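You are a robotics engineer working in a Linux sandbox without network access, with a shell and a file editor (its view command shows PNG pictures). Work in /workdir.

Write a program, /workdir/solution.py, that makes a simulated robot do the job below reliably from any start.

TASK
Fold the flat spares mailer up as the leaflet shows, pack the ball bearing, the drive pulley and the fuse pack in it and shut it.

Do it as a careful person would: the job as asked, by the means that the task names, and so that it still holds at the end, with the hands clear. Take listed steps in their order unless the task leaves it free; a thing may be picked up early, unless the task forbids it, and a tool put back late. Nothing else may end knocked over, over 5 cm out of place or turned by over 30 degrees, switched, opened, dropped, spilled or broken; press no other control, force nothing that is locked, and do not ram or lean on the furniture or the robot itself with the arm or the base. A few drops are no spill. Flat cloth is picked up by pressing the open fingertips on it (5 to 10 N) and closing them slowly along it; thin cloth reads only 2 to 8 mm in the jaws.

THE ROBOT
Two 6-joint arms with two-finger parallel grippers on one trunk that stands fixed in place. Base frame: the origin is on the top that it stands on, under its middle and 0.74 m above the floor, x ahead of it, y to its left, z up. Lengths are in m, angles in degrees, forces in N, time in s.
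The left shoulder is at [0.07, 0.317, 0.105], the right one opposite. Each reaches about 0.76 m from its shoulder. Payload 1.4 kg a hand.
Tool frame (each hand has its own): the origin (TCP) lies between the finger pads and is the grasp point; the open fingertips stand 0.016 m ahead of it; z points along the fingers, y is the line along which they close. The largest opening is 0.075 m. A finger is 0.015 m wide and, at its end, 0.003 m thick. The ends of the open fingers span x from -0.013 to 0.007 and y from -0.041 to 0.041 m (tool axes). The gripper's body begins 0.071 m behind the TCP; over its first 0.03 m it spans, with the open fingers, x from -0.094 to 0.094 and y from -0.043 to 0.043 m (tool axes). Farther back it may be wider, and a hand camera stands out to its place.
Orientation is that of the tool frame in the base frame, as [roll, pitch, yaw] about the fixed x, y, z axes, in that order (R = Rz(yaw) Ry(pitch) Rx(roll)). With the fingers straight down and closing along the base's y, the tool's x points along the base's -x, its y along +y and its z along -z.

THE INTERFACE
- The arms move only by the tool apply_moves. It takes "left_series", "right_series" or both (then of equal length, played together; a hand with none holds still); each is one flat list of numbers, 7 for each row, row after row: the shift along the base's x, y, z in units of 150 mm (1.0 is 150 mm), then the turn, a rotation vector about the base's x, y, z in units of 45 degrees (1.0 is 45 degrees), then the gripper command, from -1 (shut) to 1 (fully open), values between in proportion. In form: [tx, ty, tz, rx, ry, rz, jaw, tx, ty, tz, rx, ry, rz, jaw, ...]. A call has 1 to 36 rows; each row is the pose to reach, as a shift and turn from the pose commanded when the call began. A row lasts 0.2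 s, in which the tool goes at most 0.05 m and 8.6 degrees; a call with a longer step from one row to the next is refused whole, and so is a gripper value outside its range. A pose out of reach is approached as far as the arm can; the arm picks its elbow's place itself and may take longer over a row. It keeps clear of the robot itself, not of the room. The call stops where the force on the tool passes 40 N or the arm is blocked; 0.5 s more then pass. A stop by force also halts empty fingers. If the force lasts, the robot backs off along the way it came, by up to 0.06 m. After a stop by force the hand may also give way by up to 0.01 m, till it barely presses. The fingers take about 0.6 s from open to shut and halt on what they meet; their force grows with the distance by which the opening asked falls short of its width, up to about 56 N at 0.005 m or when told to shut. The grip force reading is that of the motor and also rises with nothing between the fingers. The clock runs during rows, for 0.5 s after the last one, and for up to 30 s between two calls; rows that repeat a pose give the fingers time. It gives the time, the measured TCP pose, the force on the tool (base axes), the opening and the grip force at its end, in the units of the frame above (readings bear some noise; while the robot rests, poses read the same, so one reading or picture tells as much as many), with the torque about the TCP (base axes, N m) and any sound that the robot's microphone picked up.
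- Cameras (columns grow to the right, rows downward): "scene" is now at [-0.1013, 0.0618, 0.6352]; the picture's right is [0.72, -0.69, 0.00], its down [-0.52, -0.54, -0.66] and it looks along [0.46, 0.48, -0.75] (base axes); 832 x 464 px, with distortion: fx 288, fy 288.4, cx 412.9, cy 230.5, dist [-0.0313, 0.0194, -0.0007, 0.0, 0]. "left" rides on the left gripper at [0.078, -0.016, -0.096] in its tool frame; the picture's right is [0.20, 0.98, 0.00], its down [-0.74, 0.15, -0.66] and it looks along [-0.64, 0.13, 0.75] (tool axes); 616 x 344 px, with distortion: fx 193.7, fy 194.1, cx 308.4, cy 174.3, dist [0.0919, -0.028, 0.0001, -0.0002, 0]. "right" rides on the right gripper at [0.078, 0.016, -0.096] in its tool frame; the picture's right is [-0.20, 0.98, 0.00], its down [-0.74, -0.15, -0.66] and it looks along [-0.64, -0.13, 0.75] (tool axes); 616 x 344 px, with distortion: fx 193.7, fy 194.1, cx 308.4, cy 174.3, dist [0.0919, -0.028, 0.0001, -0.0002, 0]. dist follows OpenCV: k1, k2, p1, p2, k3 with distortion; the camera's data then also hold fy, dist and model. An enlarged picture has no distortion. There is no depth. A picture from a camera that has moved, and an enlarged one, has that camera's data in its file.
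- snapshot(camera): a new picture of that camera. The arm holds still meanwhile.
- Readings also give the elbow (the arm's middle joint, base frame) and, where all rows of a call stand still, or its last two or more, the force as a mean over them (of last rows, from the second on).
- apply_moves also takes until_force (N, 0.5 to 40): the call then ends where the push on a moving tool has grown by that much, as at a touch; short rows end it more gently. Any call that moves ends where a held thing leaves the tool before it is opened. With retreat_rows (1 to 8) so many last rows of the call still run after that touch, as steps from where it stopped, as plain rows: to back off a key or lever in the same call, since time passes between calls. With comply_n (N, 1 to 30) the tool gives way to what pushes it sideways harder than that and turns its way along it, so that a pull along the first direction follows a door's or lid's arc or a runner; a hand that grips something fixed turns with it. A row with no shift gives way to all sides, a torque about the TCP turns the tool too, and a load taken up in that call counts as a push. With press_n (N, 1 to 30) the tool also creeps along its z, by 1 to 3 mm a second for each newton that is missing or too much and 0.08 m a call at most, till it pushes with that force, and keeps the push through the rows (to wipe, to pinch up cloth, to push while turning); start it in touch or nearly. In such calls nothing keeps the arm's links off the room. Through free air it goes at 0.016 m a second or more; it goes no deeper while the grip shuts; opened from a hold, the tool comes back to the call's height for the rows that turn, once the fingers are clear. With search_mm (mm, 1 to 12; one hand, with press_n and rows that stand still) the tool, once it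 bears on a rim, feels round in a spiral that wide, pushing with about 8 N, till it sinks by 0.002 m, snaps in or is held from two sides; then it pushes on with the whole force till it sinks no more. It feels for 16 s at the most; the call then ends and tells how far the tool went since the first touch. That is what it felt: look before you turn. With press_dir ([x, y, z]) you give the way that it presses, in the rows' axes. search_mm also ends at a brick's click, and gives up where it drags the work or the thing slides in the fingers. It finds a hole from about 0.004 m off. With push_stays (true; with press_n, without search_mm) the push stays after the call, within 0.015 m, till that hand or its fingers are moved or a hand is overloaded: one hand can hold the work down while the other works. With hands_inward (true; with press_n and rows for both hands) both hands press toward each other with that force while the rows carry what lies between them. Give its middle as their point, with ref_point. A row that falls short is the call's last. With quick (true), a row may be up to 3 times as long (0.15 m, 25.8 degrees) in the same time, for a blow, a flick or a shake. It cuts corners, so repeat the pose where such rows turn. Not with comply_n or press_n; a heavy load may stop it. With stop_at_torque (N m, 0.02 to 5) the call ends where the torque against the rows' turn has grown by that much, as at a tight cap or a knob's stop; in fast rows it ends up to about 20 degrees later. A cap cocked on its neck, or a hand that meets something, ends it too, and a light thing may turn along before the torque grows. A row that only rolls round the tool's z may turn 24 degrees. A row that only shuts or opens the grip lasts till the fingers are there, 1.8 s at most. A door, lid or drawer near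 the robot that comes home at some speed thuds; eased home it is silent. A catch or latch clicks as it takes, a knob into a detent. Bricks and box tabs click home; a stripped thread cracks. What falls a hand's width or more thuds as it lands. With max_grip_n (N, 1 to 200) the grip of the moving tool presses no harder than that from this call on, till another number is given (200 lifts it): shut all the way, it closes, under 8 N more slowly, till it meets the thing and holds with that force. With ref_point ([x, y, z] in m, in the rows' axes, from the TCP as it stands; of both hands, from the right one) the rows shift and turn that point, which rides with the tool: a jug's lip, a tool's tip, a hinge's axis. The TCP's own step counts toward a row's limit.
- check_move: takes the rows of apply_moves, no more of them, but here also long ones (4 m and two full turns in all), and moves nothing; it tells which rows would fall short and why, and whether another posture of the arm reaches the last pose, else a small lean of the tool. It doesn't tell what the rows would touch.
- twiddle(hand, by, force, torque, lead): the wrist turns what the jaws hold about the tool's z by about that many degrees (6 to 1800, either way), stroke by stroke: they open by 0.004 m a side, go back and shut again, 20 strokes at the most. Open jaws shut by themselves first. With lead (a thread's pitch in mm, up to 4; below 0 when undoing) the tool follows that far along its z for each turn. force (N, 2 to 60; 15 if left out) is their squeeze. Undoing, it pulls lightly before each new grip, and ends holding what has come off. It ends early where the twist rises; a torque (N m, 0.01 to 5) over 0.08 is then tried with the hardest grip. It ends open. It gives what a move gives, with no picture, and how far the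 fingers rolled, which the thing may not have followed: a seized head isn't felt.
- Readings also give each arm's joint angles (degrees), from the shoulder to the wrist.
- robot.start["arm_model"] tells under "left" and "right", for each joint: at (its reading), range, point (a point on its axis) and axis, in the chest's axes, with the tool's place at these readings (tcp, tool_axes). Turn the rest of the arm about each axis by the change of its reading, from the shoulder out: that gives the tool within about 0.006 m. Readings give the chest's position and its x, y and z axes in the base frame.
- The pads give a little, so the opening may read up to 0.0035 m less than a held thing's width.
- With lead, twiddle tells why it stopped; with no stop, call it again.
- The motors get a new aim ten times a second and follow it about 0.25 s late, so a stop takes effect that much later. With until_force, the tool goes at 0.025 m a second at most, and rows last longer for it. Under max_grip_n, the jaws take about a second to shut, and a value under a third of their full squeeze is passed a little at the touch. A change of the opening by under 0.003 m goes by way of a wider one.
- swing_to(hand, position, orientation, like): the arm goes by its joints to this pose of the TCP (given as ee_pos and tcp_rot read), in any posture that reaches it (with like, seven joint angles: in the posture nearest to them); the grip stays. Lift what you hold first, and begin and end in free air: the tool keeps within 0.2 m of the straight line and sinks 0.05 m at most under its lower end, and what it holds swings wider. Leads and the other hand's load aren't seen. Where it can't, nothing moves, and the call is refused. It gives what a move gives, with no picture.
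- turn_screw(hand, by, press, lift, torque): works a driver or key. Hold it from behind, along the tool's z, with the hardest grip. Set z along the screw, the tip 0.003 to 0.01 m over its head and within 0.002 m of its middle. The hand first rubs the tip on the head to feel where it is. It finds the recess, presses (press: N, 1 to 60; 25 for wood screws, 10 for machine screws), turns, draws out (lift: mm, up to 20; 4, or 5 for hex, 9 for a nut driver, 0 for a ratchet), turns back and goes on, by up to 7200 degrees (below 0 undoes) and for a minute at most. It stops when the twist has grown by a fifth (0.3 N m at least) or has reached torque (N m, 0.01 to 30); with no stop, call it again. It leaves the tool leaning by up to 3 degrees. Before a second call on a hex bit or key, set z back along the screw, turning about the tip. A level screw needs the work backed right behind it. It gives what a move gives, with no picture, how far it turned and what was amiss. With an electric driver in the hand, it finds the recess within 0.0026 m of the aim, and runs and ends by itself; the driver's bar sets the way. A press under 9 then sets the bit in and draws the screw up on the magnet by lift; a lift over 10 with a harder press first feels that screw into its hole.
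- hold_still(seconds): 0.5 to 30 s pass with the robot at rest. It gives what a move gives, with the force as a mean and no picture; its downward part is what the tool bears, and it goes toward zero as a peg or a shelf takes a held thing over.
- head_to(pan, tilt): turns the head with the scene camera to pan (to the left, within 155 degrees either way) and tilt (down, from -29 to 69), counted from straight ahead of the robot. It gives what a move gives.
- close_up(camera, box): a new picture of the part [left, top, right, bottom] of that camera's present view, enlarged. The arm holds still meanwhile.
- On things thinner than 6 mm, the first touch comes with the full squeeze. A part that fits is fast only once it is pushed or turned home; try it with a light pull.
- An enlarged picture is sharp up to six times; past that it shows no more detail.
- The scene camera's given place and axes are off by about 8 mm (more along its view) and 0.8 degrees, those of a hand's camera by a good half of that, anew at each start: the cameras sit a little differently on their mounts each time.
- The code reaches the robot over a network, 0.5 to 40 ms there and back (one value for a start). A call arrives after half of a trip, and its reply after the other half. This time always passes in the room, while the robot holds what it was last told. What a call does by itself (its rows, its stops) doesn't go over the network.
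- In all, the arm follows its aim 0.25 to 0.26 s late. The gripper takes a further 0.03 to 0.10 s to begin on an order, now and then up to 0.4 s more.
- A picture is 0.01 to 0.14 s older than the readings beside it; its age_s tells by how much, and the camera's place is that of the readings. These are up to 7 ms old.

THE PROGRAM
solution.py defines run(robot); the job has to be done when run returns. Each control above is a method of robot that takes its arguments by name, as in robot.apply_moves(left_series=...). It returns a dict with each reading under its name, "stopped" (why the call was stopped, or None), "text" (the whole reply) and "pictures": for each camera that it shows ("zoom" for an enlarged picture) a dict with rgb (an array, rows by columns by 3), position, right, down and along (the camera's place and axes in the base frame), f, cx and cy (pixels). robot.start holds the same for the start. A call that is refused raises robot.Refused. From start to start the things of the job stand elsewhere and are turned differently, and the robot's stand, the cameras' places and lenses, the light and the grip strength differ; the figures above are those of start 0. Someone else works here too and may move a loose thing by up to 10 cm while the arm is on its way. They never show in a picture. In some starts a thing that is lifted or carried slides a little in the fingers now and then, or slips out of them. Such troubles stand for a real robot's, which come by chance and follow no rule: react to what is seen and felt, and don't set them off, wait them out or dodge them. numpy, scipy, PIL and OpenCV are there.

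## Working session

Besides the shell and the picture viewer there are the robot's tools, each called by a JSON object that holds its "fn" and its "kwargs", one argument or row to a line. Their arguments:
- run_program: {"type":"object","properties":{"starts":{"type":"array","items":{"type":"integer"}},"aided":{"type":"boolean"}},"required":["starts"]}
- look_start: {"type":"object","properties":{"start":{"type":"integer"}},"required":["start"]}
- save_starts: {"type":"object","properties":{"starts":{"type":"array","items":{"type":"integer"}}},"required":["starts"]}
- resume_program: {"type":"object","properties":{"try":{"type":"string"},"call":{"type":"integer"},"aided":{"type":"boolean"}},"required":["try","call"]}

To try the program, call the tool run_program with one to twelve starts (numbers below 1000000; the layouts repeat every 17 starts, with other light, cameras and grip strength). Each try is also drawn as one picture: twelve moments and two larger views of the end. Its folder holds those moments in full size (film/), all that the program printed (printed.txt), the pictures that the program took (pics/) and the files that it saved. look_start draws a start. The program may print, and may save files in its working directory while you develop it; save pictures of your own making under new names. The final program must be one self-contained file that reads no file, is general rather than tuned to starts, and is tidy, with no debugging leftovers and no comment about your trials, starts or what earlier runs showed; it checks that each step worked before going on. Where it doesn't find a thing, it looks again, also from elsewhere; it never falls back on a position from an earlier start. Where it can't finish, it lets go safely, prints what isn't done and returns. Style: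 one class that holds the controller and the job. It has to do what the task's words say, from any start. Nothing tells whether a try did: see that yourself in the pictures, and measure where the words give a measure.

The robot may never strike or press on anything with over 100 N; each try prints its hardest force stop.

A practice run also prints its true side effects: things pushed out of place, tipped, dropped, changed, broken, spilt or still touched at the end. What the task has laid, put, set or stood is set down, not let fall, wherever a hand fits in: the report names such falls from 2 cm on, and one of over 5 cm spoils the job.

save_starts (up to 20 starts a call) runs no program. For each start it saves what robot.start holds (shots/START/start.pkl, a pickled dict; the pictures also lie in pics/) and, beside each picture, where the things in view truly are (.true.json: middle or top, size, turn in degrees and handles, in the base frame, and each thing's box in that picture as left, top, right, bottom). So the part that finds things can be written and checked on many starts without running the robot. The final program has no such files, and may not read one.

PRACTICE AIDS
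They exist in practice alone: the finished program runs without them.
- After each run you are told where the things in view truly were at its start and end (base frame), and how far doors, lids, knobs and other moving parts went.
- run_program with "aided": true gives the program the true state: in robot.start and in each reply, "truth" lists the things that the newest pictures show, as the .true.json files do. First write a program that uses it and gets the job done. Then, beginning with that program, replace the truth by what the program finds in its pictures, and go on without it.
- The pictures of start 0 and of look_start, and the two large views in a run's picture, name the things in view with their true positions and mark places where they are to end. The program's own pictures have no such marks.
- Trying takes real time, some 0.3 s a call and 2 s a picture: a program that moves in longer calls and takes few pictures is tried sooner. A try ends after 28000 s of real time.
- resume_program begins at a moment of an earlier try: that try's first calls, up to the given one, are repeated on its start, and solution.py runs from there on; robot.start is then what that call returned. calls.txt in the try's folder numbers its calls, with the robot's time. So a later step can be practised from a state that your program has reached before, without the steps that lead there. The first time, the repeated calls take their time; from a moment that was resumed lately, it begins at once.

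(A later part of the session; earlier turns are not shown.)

```bash
cd /workdir && ls && wc -l src/*.py dev/*.py
```

```text
dev
pics
runs
shots
solution.py
src
start0
view
  334 src/a_head.py
  290 src/b_ctrl.py
   82 src/c_blank.py
  181 src/d_fold.py
   35 dev/cal1.py
   16 dev/cal2.py
   42 dev/cal3.py
   13 dev/cal4.py
   18 dev/cam.py
   38 dev/clr.py
   29 dev/dry.py
   14 dev/e1.py
   14 dev/e2.py
   22 dev/e3.py
   16 dev/e4.py
   10 dev/e5.py
   14 dev/e6.py
   13 dev/env.py
   27 dev/fit.py
   14 dev/fr.py
   72 dev/hook.py
  165 dev/lib.py
   10 dev/mk.py
   11 dev/o.py
   13 dev/sheet.py
   15 dev/t.py
   19 dev/t1.py
   10 dev/tr.py
   10 dev/x.py
    8 dev/y.py
 1555 total
```

```bash
cd /workdir && cat src/a_head.py src/b_ctrl.py
```

```text
"""Folds the spares mailer, packs the three parts and shuts it.

Lengths are in mm, angles in degrees, forces in N. The box frame has its origin
on the bench under the middle of the base panel, x to the mailer's right and
y toward the lid. A hand's pose is that of the point between its fingertips.
"""
import re
from itertools import zip_longest

import cv2
import numpy as np
from scipy.ndimage import map_coordinates
from scipy.optimize import least_squares
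from scipy.spatial.transform import Rotation


def vec(*values):
    return np.array(values, float)


HANDS = ('left', 'right')
SIDE = {'left': -1, 'right': 1}
OTHER = {'left': 'right', 'right': 'left'}
ARM_BASE = {'left': vec(60, 300, 105), 'right': vec(60, -300, 105)}
JOINT_MIN = vec(-148, -88, 2, -88, -88, -118)
JOINT_MAX = vec(148, 118, 175, 88, 88, 118)
JOINT_STIFFNESS = vec(80, 80, 80, 10, 10, 10) * 1e3      # N mm / rad
# How far a joint lags behind its command, going down and going up.
JOINT_LAG = np.array([(-0.42, -0.92, -1.06, -0.83, -0.8, -0.83), (0.36, 0.83, 0.74, 0.63, 0.85, 0.65)])
JOINT_PLAY = vec(0.21, 0.03, 0.02, 0.07, 0.12, 0.05)
LINK_FLEX = 0.08                                        # give beyond the motors, as a share of theirs
FLANGE_TO_TOOL = np.array([[0, 0, 1.], [0, 1, 0], [-1, 0, 0]])
WRIST_TO_TIP = vec(182.3, 0, -44)
LINKS = [(2, (20, 0, 0)), (1, (0, 0, 264)), (1, (245, 0, 60)), (1, (74, 0, 0)), (2, (0, 0, 0)), (0, WRIST_TO_TIP)]
HAND_WEIGHT, HAND_CENTRE = vec(0, 0, -10), vec(-44, 0, -110)
TCP_TO_TIP = vec(0, 0, 16)
OPEN = 75.0
# Spread of an arm's errors: joint zeros, base shift and tilt, camera shift and tilt.
ERROR_SPREAD = vec(2, 2, 2, 4, 3, 3, 12, 12, 12, 1, 1, 1, 4, 4, 4, .5, .5, .5)

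CARD = 3.2
HALF_OUTLINE = [(33, -168.4), (34.6, -171.2), (66, -171.2), (67.6, -168.4), (86.2, -168.4),
                (86.2, -124.7), (128, -124.7), (138.1, -105.5), (138.1, -66), (139.7, -66),
                (139.7, 66), (138.1, 66), (138.1, 100.3), (128, 119.6), (95.3, 119.6),
                (94.5, 123.9), (103, 129.3), (112, 140.5), (127.2, 166.3), (127.2, 222.3),
                (87.8, 237.7), (87.5, 245.2), (82.4, 245.2), (70.5, 285)]
OUTLINE = np.array([(x, y, CARD) for x, y in HALF_OUTLINE]
                   + [(-x, y, CARD) for x, y in HALF_OUTLINE[::-1]])
CUTOUTS = [np.array([(side * x, y, CARD) for x, y in ((x0, y0), (x0, y1), (x1, y1), (x1, y0))][::side])
           for x0, x1, y0, y1 in ((32, 69, -65.2, -60.9), (93.2, 95.3, -117, -69), (91.6, 95.3, 69, 117))
           for side in (1, -1)]
# Each panel's parent, a point on its crease in the flat blank, and the heading from crease to panel.
CREASES = {'front': ('base', 0, -69.1, -90), 'top': ('front', 0, -117.2, -90), 'inner': ('top', 0, -123.9, -90),
           'back': ('base', 0, 69.1, 90), 'lid': ('back', 0, 117.2, 90), 'flap': ('lid', 0, 245.2, 90),
           'left side': ('base', -91.5, 0, 180), 'right side': ('base', 91.5, 0, 0),
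           'left wing': ('lid', -87, 180, 180), 'right wing': ('lid', 87, 180, 0),
           'left front ear': ('left side', -117, -65.7, -90), 'right front ear': ('right side', 117, -65.7, -90),
           'left back ear': ('left side', -117, 65.7, 90), 'right back ear': ('right side', 117, 65.7, 90)}
# Panel outlines, anticlockwise: the right halves of those in the middle, and those on the right.
MIDDLE_PANELS = {'base': [(91.5, -69.1), (91.5, 69.1)], 'front': [(93.2, -117.2), (93.2, -69.1)],
                 'top': [(89.1, -123.9), (89.1, -117.2)], 'inner': [*HALF_OUTLINE[:5], (86.2, -123.9)],
                 'back': [(91.6, 69.1), (91.6, 117.2)], 'lid': [(87.5, 117.2), (87.5, 245.2)],
                 'flap': [(82.4, 245.2), (70.5, 285)]}
RIGHT_PANELS = {'side': [(91.5, -66), (139.7, -66), (139.7, 66), (91.5, 66)],
                'wing': [(87.5, 122.8), *HALF_OUTLINE[15:21]],
                'front ear': [(95.3, -124.7), (128, -124.7), (138.1, -105.5), (138.1, -66), (95.3, -66)],
                'back ear': [(95.3, 66), (138.1, 66), (138.1, 100.3), (128, 119.6), (95.3, 119.6)]}
PANELS = {**{name: half + [(-x, y) for x, y in half[::-1]] for name, half in MIDDLE_PANELS.items()},
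          **{f'{hand} {name}': [(side * x, y) for x, y in corners[::side]]
             for name, corners in RIGHT_PANELS.items() for hand, side in SIDE.items()}}
BLANK_MIDDLE = vec(0, 57, 0)
WORK_SPOT = vec(265, 40, -90)       # x, y, yaw: both hands reach it and the head sees into the box
HEAD_POSE = dict(pan=10.0, tilt=58.0)
# x, y, z in the box frame, then turn, lean and heading of the lean
CALIBRATION_POSES = [(120, 0, 70, 50, 15, 60), (100, -50, 70, -15, 10, 60), (120, -20, 80, 0, 35, 90),
                     (150, 50, 70, 25, 50, 90), (140, 60, 120, 60, 40, 80), (130, 110, 100, 90, 20, 45),
                     (120, 170, 90, 120, 25, 70), (120, 50, 50, 125, 15, 80)]


class Failed(Exception):
    """A step of the job could not be done."""


# ---------------------------------------------------------------- geometry

def norm(v):
    return np.linalg.norm(v, axis=-1)


def unit(v):
    return v / (norm(v)[..., None] + 1e-12)


def wrap(angle):
    return (angle + 180) % 360 - 180


def heading(v):
    return np.degrees(np.arctan2(v[1], v[0]))


def rot(x=0.0, y=0.0, z=0.0):
    """Rotation matrix of a rotation vector."""
    return cv2.Rodrigues(np.radians(vec(x, y, z)))[0]


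def rotvec(matrix):
    return np.degrees(Rotation.from_matrix(matrix[:3, :3]).as_rotvec())


def frame(origin=(0, 0, 0), axes=np.eye(3)):
    pose = np.eye(4)
    pose[:3, :3], pose[:3, 3] = axes, origin
    return pose


def nudge(six):
    return frame(six[:3], rot(*six[3:6]))


def flat_frame(place):
    return frame((place[0], place[1], 0), rot(z=place[2]))


def apply(pose, points):
    return np.asarray(points, float) @ pose[:3, :3].T + pose[:3, 3]


def between(a, b):
    """The nudge that takes pose a to pose b."""
    step = np.linalg.inv(a) @ b
    return np.append(step[:3, 3], rotvec(step))


def pointing(turn=0.0, lean=0.0, toward=0.0):
    """Tool axes: fingers down and turned about the vertical, then leant to point toward a heading."""
    return rot(z=toward) @ rot(y=-lean) @ rot(z=turn - toward) @ np.diag([-1.0, 1, -1])


def folding(panel, angles):
    """Takes a panel's points from the flat blank to where they are with the creases at these angles."""
    if panel == 'base':
        return np.eye(4)
    parent, x, y, outward = CREASES[panel]
    pivot, axis = vec(x, y, CARD / 2), rot(z=outward) @ (0, -1, 0)
    return folding(parent, angles) @ frame(pivot, rot(*angles[panel] * axis)) @ frame(-pivot)


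def along_polygon(corners, step):
    """Points spread along a closed polygon, with the polygon's direction at each."""
    points, directions = [], []
    for a, b in zip(corners, np.roll(corners, -1, 0)):
        count = int(norm(b - a) / step)
        points += [a + (b - a) * (i + 0.5) / count for i in range(count)]
        directions += [unit(b - a)] * count
    return np.array(points), np.array(directions)


def arm_chain(hand, q):
    """A point on each joint's axis, the axes, and the nominal fingertip pose at joint angles q."""
    point, axes, pivots, spindles = ARM_BASE[hand], np.eye(3), [], []
    for angle, (spindle, link) in zip(q - (0, 0, 90, 0, 0, 0), LINKS):
        pivots.append(point)
        spindles.append(axes[:, spindle])
        axes = axes @ rot(*angle * np.eye(3)[spindle])
        point = point + axes @ link
    return np.array(pivots), np.array(spindles), frame(point, axes @ FLANGE_TO_TOOL)


def forward(hand, q):
    return arm_chain(hand, q)[2]


def inverse(hand, pose):
    """Nominal joint angles of a fingertip pose; out of reach, the elbow comes out below its range."""
    axes = pose[:3, :3] @ FLANGE_TO_TOOL.T
    wrist = pose[:3, 3] - axes @ WRIST_TO_TIP - ARM_BASE[hand]
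    m = rot(z=-heading(wrist)) @ axes
    pitch = np.arctan2(-m[2, 0], m[0, 0])
    out, up = norm(wrist[:2]) - 20 - 74 * np.cos(pitch), wrist[2] + 74 * np.sin(pitch)
    a, b, d = 264, np.hypot(245, 60), np.hypot(out, up)
    shoulder = np.arctan2(out, up) - np.arccos(np.clip((a * a + d * d - b * b) / (2 * a * d), -1, 1))
    elbow = np.pi - np.arccos(np.clip((a * a + b * b - d * d) / (2 * a * b), -1, 1)) + np.arctan2(60, 245)
    if d > a + b - 3:
        elbow = 0.0
    return np.append(heading(wrist), np.degrees([
        shoulder, elbow, pitch - shoulder - elbow + np.pi / 2,
        np.arcsin(np.clip(m[1, 0], -1, 1)), np.arctan2(-m[1, 2], m[1, 1])]))


def joint_margin(q):
    return min((q - JOINT_MIN).min(), (JOINT_MAX - q).min())


def levers(hand, q, at):
    """How the tool point `at` moves for a radian of each joint."""
    pivots, spindles, pose = arm_chain(hand, q)
    return np.cross(spindles, apply(pose, at) - pivots)


def deflection(hand, q, force, at):
    """How far the motors give under a force at the tool point `at`."""
    return np.degrees(levers(hand, q, at) @ force / JOINT_STIFFNESS)


def sag(hand, q):
    """How far the links bend, unseen by the motors, under the hand's weight."""
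    return LINK_FLEX * deflection(hand, q, HAND_WEIGHT, HAND_CENTRE)


def base_shift(hand, errors):
    return frame(ARM_BASE[hand]) @ nudge(errors[6:12]) @ frame(-ARM_BASE[hand])


def arm_pose(hand, q, errors, play=0.0):
    """Fingertip pose of an arm with these errors; `play` tells which way each motor bears."""
    return base_shift(hand, errors) @ forward(hand, q + errors[:6] + sag(hand, q) - JOINT_PLAY * play)


# ---------------------------------------------------------------- pictures

def project(view, points, pose=None):
    """Pixels of points in a view; those behind the camera land far outside the picture."""
    local = apply(np.linalg.inv(view['pose'] if pose is None else pose), points)
    xy = local[..., :2] / np.maximum(local[..., 2:], 1e-3)
    r2 = np.minimum((xy ** 2).sum(-1, keepdims=True), 3.2)
    return view['centre'] + view['focal'] * xy * (1 + view['dist'][0] * r2 + view['dist'][1] * r2 ** 2)


def in_picture(view, pixels, border=4):
    return ((pixels > border) & (pixels < vec(*view['rgb'].shape[1::-1]) - 1 - border)).all(-1)


def sample(image, pixels):
    return map_coordinates(image, [pixels[..., 1], pixels[..., 0]], order=1, mode='nearest')


def edge_normals(view, points, directions, pose=None):
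    """Pixels of edge points and their normals, outward for an anticlockwise outline seen from above."""
    pixels = project(view, points, pose)
    tangents = unit(project(view, points + directions, pose) - pixels)
    return pixels, tangents[:, ::-1] * (-1, 1)


def steepest_drop(image, pixels, normals, reach):
    """Where the image falls most along each normal, and by how much."""
    offsets = np.arange(-reach - 2, reach + 2.01, 0.25)
    values = sample(image, pixels[:, None] + offsets[:, None] * normals[:, None])
    drops = values[:, :-8] - values[:, 8:]
    return pixels + offsets[4:-4][drops.argmax(1), None] * normals, drops.max(1)


def fit_outline(view, camera_in_box, spread, reaches):
    """Fits the flat blank's outline over the unknowns of camera_in_box(unknowns).

    Gives the unknowns, their covariance and the number of outline points that match.
    """
    points, directions = map(np.vstack, zip(*[along_polygon(cut, 4) for cut in [OUTLINE, *CUTOUTS]]))
    brown = cv2.GaussianBlur(view['rgb'][..., 0] - view['rgb'][..., 2], (0, 0), 0.8)
    grey = view['rgb'].mean(-1)
    x = np.zeros(len(spread))
    for reach in reaches:
        pixels, normals = edge_normals(view, points, directions, camera_in_box(x))
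        edges, drops = steepest_drop(brown, pixels, normals, reach)
        good = (drops > 12) & in_picture(view, pixels)
        good &= sample(grey, edges + 5 * normals) > 0.5 * sample(grey, edges - 4 * normals)
        spacing = norm(project(view, points + directions, camera_in_box(x)) - pixels)
        normals *= np.sqrt(spacing.clip(0, 1))[:, None]

        def misfit(x):
            gaps = (project(view, points[good], camera_in_box(x)) - edges[good]) * normals[good]
            return np.append(gaps.sum(1), 0.3 * x / spread)

        fit = least_squares(misfit, x, loss='cauchy', f_scale=reach / 6, x_scale=spread, max_nfev=15)
        x = fit.x
    covariance = np.linalg.inv(3 * fit.jac.T @ fit.jac + np.diag(spread ** -2.0))
    return x, covariance, int((abs(fit.fun[:-len(x)]) < 0.8).sum())


MAP_STEP = 4.0
MAP_GRID = np.stack(np.meshgrid(np.arange(-200, 760, MAP_STEP), np.arange(-860, 860, MAP_STEP)), -1)


def to_map(points):
    return np.round((np.asarray(points)[..., :2] - MAP_GRID[0, 0]) / MAP_STEP).astype(np.int32)


def plan_view(view, grid, height):
    """The picture laid onto a level grid of points, black where it doesn't reach."""
    pixels = project(view, np.dstack([grid, np.full(grid.shape[:2], height)])).astype(np.float32)
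    return cv2.remap(view['rgb'], pixels.clip(-9, 9999), None, cv2.INTER_LINEAR)


def search_blank(view):
    """Rough place of the flat blank: where its outline best parts brown from not brown."""
    plan = plan_view(view, MAP_GRID, CARD)
    seen = plan.sum(-1) > 0
    brown = np.log((plan[..., :2].min(-1) + 20) / (plan[..., 2] + 20))
    brown = np.where(seen, brown - np.percentile(brown[seen], 25), 0.1).clip(0, 0.35).astype(np.float32)
    best = (-np.inf, None)
    for yaw in range(-180, 180, 4):
        corners = ((OUTLINE - BLANK_MIDDLE) @ rot(z=yaw).T)[:, :2] / MAP_STEP + 70
        shape = cv2.fillPoly(np.zeros((141, 141), np.float32), [np.round(corners).astype(np.int32)], 1)
        score = cv2.filter2D(brown, -1, 1.03 * shape - cv2.GaussianBlur(shape, (0, 0), 3),
                             borderType=cv2.BORDER_REPLICATE)
        if score.max() > best[0]:
            middle = MAP_GRID.reshape(-1, 2)[score.argmax()]
            best = (score.max(), vec(*(middle - (rot(z=yaw) @ BLANK_MIDDLE)[:2]), yaw))
    return best[1]


def find_fingertips(view, mount, opening):
    """Tool points and pixels of the two fingertips' corners in a hand camera's picture."""
    light = cv2.GaussianBlur(view['rgb'].max(-1), (0, 0), 0.7)
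    found = []
    for side in (-1, 1):
        corner = vec(5, side * (opening / 2 + 1), 0)
        tip, root = project(view, [corner, corner + (-6, 6 * side, -42)], mount)
        way, length = unit(tip - root), norm(tip - root)
        across = way[::-1] * (-1, 1)
        u, v = np.meshgrid(np.linspace(-0.5, 0.5, 201) * length, np.linspace(0, 1.5, 301) * length)
        pixels = root + u[..., None] * across + v[..., None] * way
        patch = sample(light, pixels)
        dark, bright = np.percentile(patch[:60], 15), np.median(patch[200:])
        _, labels = cv2.connectedComponents((patch < (dark + bright) / 2).astype(np.uint8))
        if bright < 1.6 * dark or not labels[0].any():
            continue
        rows, columns = np.nonzero(labels == np.bincount(labels[0])[1:].argmax() + 1)
        end = rows > rows.max() - 8
        if 100 < rows.max() < 295 and np.ptp(columns[end]) < 30:
            found.append((corner, pixels[rows.max(), int(round(columns[end].mean()))]))
< truncated lines 332-340 >
...obot.start
        self.errors = {hand: np.zeros(len(ERROR_SPREAD)) for hand in HANDS}
        self.sightings = {hand: [] for hand in HANDS}
        self.fingertips = {hand: [] for hand in HANDS}
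        self.lag = {hand: JOINT_LAG.copy() for hand in HANDS}
        self.trim = {hand: np.zeros((2, 6)) for hand in HANDS}
        self.jaw = {hand: OPEN for hand in HANDS}
        self.point = {hand: np.zeros(3) for hand in HANDS}
        self.command, self.aim, self.way, self.force, self.mount = {}, {}, {}, {}, {}
        self.adopt_reading()
        self.head_error = np.zeros(6)
        self.overview = None
        self.carrying = False
        self.place = None
        self.angles = dict.fromkeys(CREASES, 0.0)

    # ------------------------------------------------------------ arms

    def call(self, control, **arguments):
        reply = getattr(self.robot, control)(**arguments)
        if 'left_ee_pos' in reply:
            self.reading = reply
        return reply

    def read_pose(self, hand):
        """Fingertip pose as the motors tell it."""
        axes = Rotation.from_euler('xyz', self.reading[hand + '_tcp_rot'], degrees=True).as_matrix()
        return frame(1e3 * vec(*self.reading[hand + '_ee_pos']) + axes @ TCP_TO_TIP, axes)

    def joints(self, hand):
        return inverse(hand, self.read_pose(hand))

    def opening(self, hand):
        return 1e3 * self.reading[hand + '_opening']

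    def play(self, hand):
        return np.tanh(5 * (self.command[hand] - self.joints(hand)))

    def adopt_reading(self):
        """Takes the arms' present posture as their command, as the robot does at a stop."""
        for hand in HANDS:
            self.command[hand] = self.aim[hand] = self.joints(hand)
            self.way[hand], self.force[hand] = np.zeros(6), np.zeros(3)
        self.adrift = set(HANDS)

    def tip(self, hand):
        """Where the hand's working point is."""
        q = self.joints(hand) - LINK_FLEX * self.bend(hand)
        return apply(arm_pose(hand, q, self.errors[hand], self.play(hand)), self.point[hand])

    def bend(self, hand):
        return deflection(hand, self.aim[hand], self.force[hand], self.point[hand])

    def target(self, hand):
        """Pose that the hand's working point is meant to have."""
        return arm_pose(hand, self.aim[hand], self.errors[hand]) @ frame(self.point[hand])

    def solve(self, hand, position, axes, point=(0, 0, 0)):
        """Joint readings at which a point of the tool truly has this pose."""
        errors = self.errors[hand]
        q = inverse(hand, np.linalg.inv(base_shift(hand, errors)) @ frame(position - axes @ point, axes))
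        return q - errors[:6] - sag(hand, q - errors[:6])

    def leg(self, hand, to=None, axes=None, jaw=None, force=None, point=None, speed=60, swing=False, rows=1):
        """One leg of a path: the rows it needs, and its joints, jaw and force at a share of the way.

        `point` is the tool point that goes to `to` and pushes with `force`; it stays in use afterwards.
        A swing goes by the joints and eases in and out; other legs are straight.
        """
        if point is not None:
            self.point[hand] = vec(*point)
        start, q0, jaw0, force0 = self.target(hand), self.aim[hand], self.jaw[hand], self.force[hand]
        to = start[:3, 3] if to is None else to
        axes = start[:3, :3] if axes is None else axes
        jaw = jaw0 if jaw is None else jaw
        force = force0 if force is None else vec(*force)
        shift, turn = to - start[:3, 3], rotvec(axes @ start[:3, :3].T)
        q1 = self.solve(hand, to, axes, self.point[hand])
        if joint_margin(q1) < min(0, joint_margin(q0)):
            raise Failed(f'the {hand} hand cannot reach {np.round(to)}')
        need = [rows, abs(jaw - jaw0) / 25, norm((force - force0) * (1, 1, 0.4)) / 2.5]
        if swing:
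            need += [1 + norm(shift) / 30, 1 + norm(turn) / 5.3, 1 + abs(q1 - q0).max() / 6]
        else:
            need += [norm(shift) / (0.2 * speed), norm(turn) / 6]

        def at(share):
            if swing:
                q = q0 + (q1 - q0) * share ** 2 * (3 - 2 * share)
            else:
                q = self.solve(hand, start[:3, 3] + share * shift, rot(*share * turn) @ start[:3, :3],
                               self.point[hand])
            return q, jaw0 + share * (jaw - jaw0), force0 + share * (force - force0)

        return int(np.ceil(max(need))), at

    def lead(self, hand):
        """Joint command that brings the soft, rubbing joints to their aim with the wanted push."""
        way, (below, above) = self.way[hand], self.lag[hand] + self.trim[hand]
        friction = (above + below) / 2 + way * ((above - below) / 2 + JOINT_PLAY)
        return self.aim[hand] + friction + (1 + LINK_FLEX) * self.bend(hand)

    def move(self, **paths):
        """Moves the hands along their paths (a leg, or a list of legs), leg by leg together."""
        paths = {hand: [path] if isinstance(path, dict) else path for hand, path in paths.items()}
        rows = {hand: [] for hand in paths}
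        for legs in zip_longest(*paths.values(), fillvalue={}):
            plans = {hand: self.leg(hand, **leg) for hand, leg in zip(paths, legs)}
            count = max(need for need, _ in plans.values())
            for hand, (_, at) in plans.items():
                for i in range(count):
                    q, self.jaw[hand], self.force[hand] = at((i + 1) / count)
                    self.way[hand] = (self.way[hand] + (q - self.aim[hand]) / 0.12).clip(-1, 1)
                    self.trim[hand] *= np.exp(-abs(q - self.aim[hand]).max() / 12)
                    self.aim[hand] = q
                    rows[hand].append((self.lead(hand), self.jaw[hand]))
        self.send(rows)

    def go(self, hand, *path, **leg):
        self.move(**{hand: list(path) or leg})

    def send(self, rows):
        """Plays rows of joint commands and jaw openings, splitting those that are too long."""
        def tcp(hand, q):
            return forward(hand, q.clip(JOINT_MIN + 0.2, JOINT_MAX - 0.2)) @ frame(-TCP_TO_TIP)

        fine, last = [], {hand: self.command[hand] for hand in rows}
        for row in zip(*rows.values()):
            steps = [between(tcp(hand, last[hand]), tcp(hand, q)) for hand, (q, _) in zip(rows, row)]
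            parts = 1 + int(max(max(norm(step[:3]) / 48, norm(step[3:]) / 8.3) for step in steps))
            fine += [{hand: (last[hand] + (q - last[hand]) * (i + 1) / parts, jaw)
                      for hand, (q, jaw) in zip(rows, row)} for i in range(parts)]
            last = {hand: q for hand, (q, _) in zip(rows, row)}
        while fine:
            series, batch = {}, fine[:36]
            for hand in batch[0]:
                origin, numbers = tcp(hand, self.command[hand]), []
                for row in batch:
                    self.command[hand], jaw = row[hand]
                    pose = tcp(hand, self.command[hand])
                    numbers += [*(pose - origin)[:3, 3] / 150, *rotvec(pose[:3, :3] @ origin[:3, :3].T) / 45,
                                np.clip(2 * jaw / OPEN - 1, -1, 1)]
                series[hand + '_series'] = [float(number) for number in numbers]
            reply = self.call('apply_moves', **series)
            gave_way = re.search(r'row (\d+).*held thing left', reply['stopped'] or '')
            if gave_way and not self.carrying:
                # Card that yields between the fingers ends a call too: take up the rows again.
                standing = {hand: (self.command[hand], self.jaw[hand]) for hand in HANDS}
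                self.command, self.adrift = {hand: self.joints(hand) for hand in HANDS}, set(HANDS)
                return self.send({hand: [row.get(hand, standing[hand]) for row in fine[int(gave_way[1]) - 1:]]
                                  for hand in HANDS})
            if reply['stopped'] or 'out of reach' in reply['text']:
                self.adopt_reading()
                raise Failed(reply['stopped'] or 'a hand fell short of its path')
            fine = fine[36:]

    def settle(self, *hands, within=0.8):
        """Trims hands in free air onto their aim, learning how far each joint lags."""
        for _ in range(3):
            rows = {}
            for hand in hands:
                q = self.joints(hand)
                miss = self.aim[hand] + JOINT_PLAY * self.way[hand] - q
                for joint in np.nonzero(abs(self.way[hand]) == 1)[0]:
                    side = int(self.way[hand][joint] > 0)
                    self.lag[hand][side, joint] += 0.15 * np.clip(miss[joint], -0.5, 0.5)
                    self.trim[hand][side, joint] += 0.85 * np.clip(miss[joint], -0.5, 0.5)
                if norm(self.tip(hand) - self.target(hand)[:3, 3]) > within:
                    self.way[hand] = np.where(abs(miss) > 0.1, np.sign(miss), self.way[hand])
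                    rows[hand] = [(self.lead(hand), self.jaw[hand])] * 2
            if not rows:
                return
            self.send(rows)

    def follow(self, hand, path, most=10.0, within=4.0):
        """Pushes along a path, adding up to `most` newtons where the hand lags. False if it is blocked."""
        extra = np.zeros(3)
        for leg in path:
            for _ in range(5):
                self.go(hand, {**leg, 'force': leg.get('force', 0) + extra})
                miss = leg['to'] - self.tip(hand)
                self.track(hand, miss, extra)  # DEV
                arms = levers(hand, self.aim[hand], self.point[hand])
                extra += 0.7 * np.linalg.solve(arms.T / JOINT_STIFFNESS @ arms + 0.5 * np.eye(3), miss)
                extra *= min(1, most / norm(extra))
                if norm(miss) < within:
                    break
            if norm(miss) > 2.5 * within:
                return False
        return True

    def lift(self, hand, height):
        """Legs that end a hand's push and raise it to this height at least."""
        x, y, z = self.target(hand)[:3, 3]
        return [dict(force=(0, 0, 0)), dict(to=vec(x, y, max(z, height)), speed=120)]

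    def rest(self, *hands):
        """Lifts the hands and takes them out of the head camera's way."""
        for hand in sorted(hands or HANDS, key=lambda hand: -self.target(hand)[2, 3]):
            self.go(hand, *self.lift(hand, 70),
                    dict(to=ARM_BASE[hand] + (185, 0, 0), axes=pointing(), point=(0, 0, 0), swing=True))
            if hand in self.adrift:
                self.anchor(hand)

    def anchor(self, hand):
        """Rows count from the robot's own command; an absolute move makes that known again."""
        tcp = forward(hand, self.command[hand]) @ frame(-TCP_TO_TIP)
        self.call('swing_to', hand=hand, position=(tcp[:3, 3] / 1e3).tolist(),
                  orientation=Rotation.from_matrix(tcp[:3, :3]).as_euler('xyz', degrees=True).tolist())
        self.adrift.discard(hand)

    # ------------------------------------------------------------ cameras

    def look(self, camera, box=None):
        """A new picture, with the camera's pose as well as it is known."""
        if box is None:
            picture = self.call('snapshot', camera=camera)['pictures'][camera]
        else:
            picture = self.call('close_up', camera=camera, box=[int(edge) for edge in box])['pictures']['zoom']
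        axes = Rotation.from_matrix(np.array([picture[key] for key in ('right', 'down', 'along')]).T)
        told = frame(1e3 * vec(*picture['position']), axes.as_matrix())
        if camera == 'scene':
            pose = told @ nudge(self.head_error)
        else:
            self.mount[camera] = np.linalg.inv(self.read_pose(camera)) @ told
            pose = self.camera_pose(camera, self.joints(camera), self.play(camera), self.errors[camera])
        return dict(rgb=np.asarray(picture['rgb'], np.float32), told=told, pose=pose,
                    focal=vec(picture['f'], picture.get('fy', picture['f'])),
                    centre=vec(picture['cx'], picture['cy']), dist=picture.get('dist', (0, 0)))

    def camera_pose(self, hand, q, play, errors):
        return arm_pose(hand, q, errors, play) @ self.mount[hand] @ nudge(errors[12:18])

    def look_at(self, points):
        """An enlarged picture of these points from the head."""
        pixels = project(self.overview, points)
        size = vec(*self.overview['rgb'].shape[1::-1])
        half = size / 2 * np.clip(((np.ptp(pixels, axis=0) + 24) / size).max(), 1 / 6, 0.99)
        middle = np.clip((pixels.min(0) + pixels.max(0)) / 2, half, size - 1 - half)
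        return self.look('scene', [*(middle - half), *(middle + half)])

    def locate_blank(self):
        """Finds the flat blank from the head, and the head camera's error with it."""
        self.overview = self.look('scene')
        rough = search_blank(self.overview)
        view = self.look_at(apply(flat_frame(rough), OUTLINE))
        x, _, matches = fit_outline(
            view, lambda x: np.linalg.inv(flat_frame(rough + x[6:])) @ view['told'] @ nudge(x),
            vec(6, 6, 10, 0.6, 0.6, 0.6, 30, 30, 6), (24, 16, 10, 6, 4, 3))
        if matches < 100:
            return False
        self.head_error, self.place = x[:6], rough + x[6:]
        self.overview['pose'] = self.overview['told'] @ nudge(self.head_error)
        return True

    def sight_blank(self, hand):
        """Measures the hand camera's pose on the flat blank and refits the arm's errors."""
        view = self.look(hand)
        if self.opening(hand) > 70:
            self.fingertips[hand] += [({**view, 'rgb': None}, *tip)
                                      for tip in find_fingertips(view, self.mount[hand], self.opening(hand))]
        guess = np.linalg.inv(flat_frame(self.place)) @ view['pose']
        fits = [fit_outline(view, lambda x: guess @ nudge(x), vec(20, 20, 20, 6, 6, 6), reaches)
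                for reaches in ((36, 24, 16, 10, 6, 4, 3), (10, 6, 4, 3))]
        x, covariance, matches = max(fits, key=lambda fit: fit[2])
        self.note('sight', hand, x, matches)  # DEV
        if matches < 80:
            return False
        weight = np.linalg.cholesky(np.linalg.inv(covariance + np.diag(vec(0.7, 0.7, 0.7, 0.2, 0.2, 0.2) ** 2))).T
        self.sightings[hand].append((self.joints(hand), self.play(hand), view['pose'] @ nudge(x), weight))
        self.fit_arm(hand)
        return True

    def fit_arm(self, hand):
        def misfit(errors):
            mount = self.mount[hand] @ nudge(errors[12:18])
            return np.concatenate(
                [weight @ between(seen, self.camera_pose(hand, q, play, errors))
                 for q, play, seen, weight in self.sightings[hand]]
                + [project(view, corner, mount) - pixel for view, corner, pixel in self.fingertips[hand]]
                + [errors / ERROR_SPREAD])

        self.errors[hand] = least_squares(misfit, self.errors[hand], loss='soft_l1', f_scale=2,
                                          x_scale=ERROR_SPREAD, max_nfev=12).x
```

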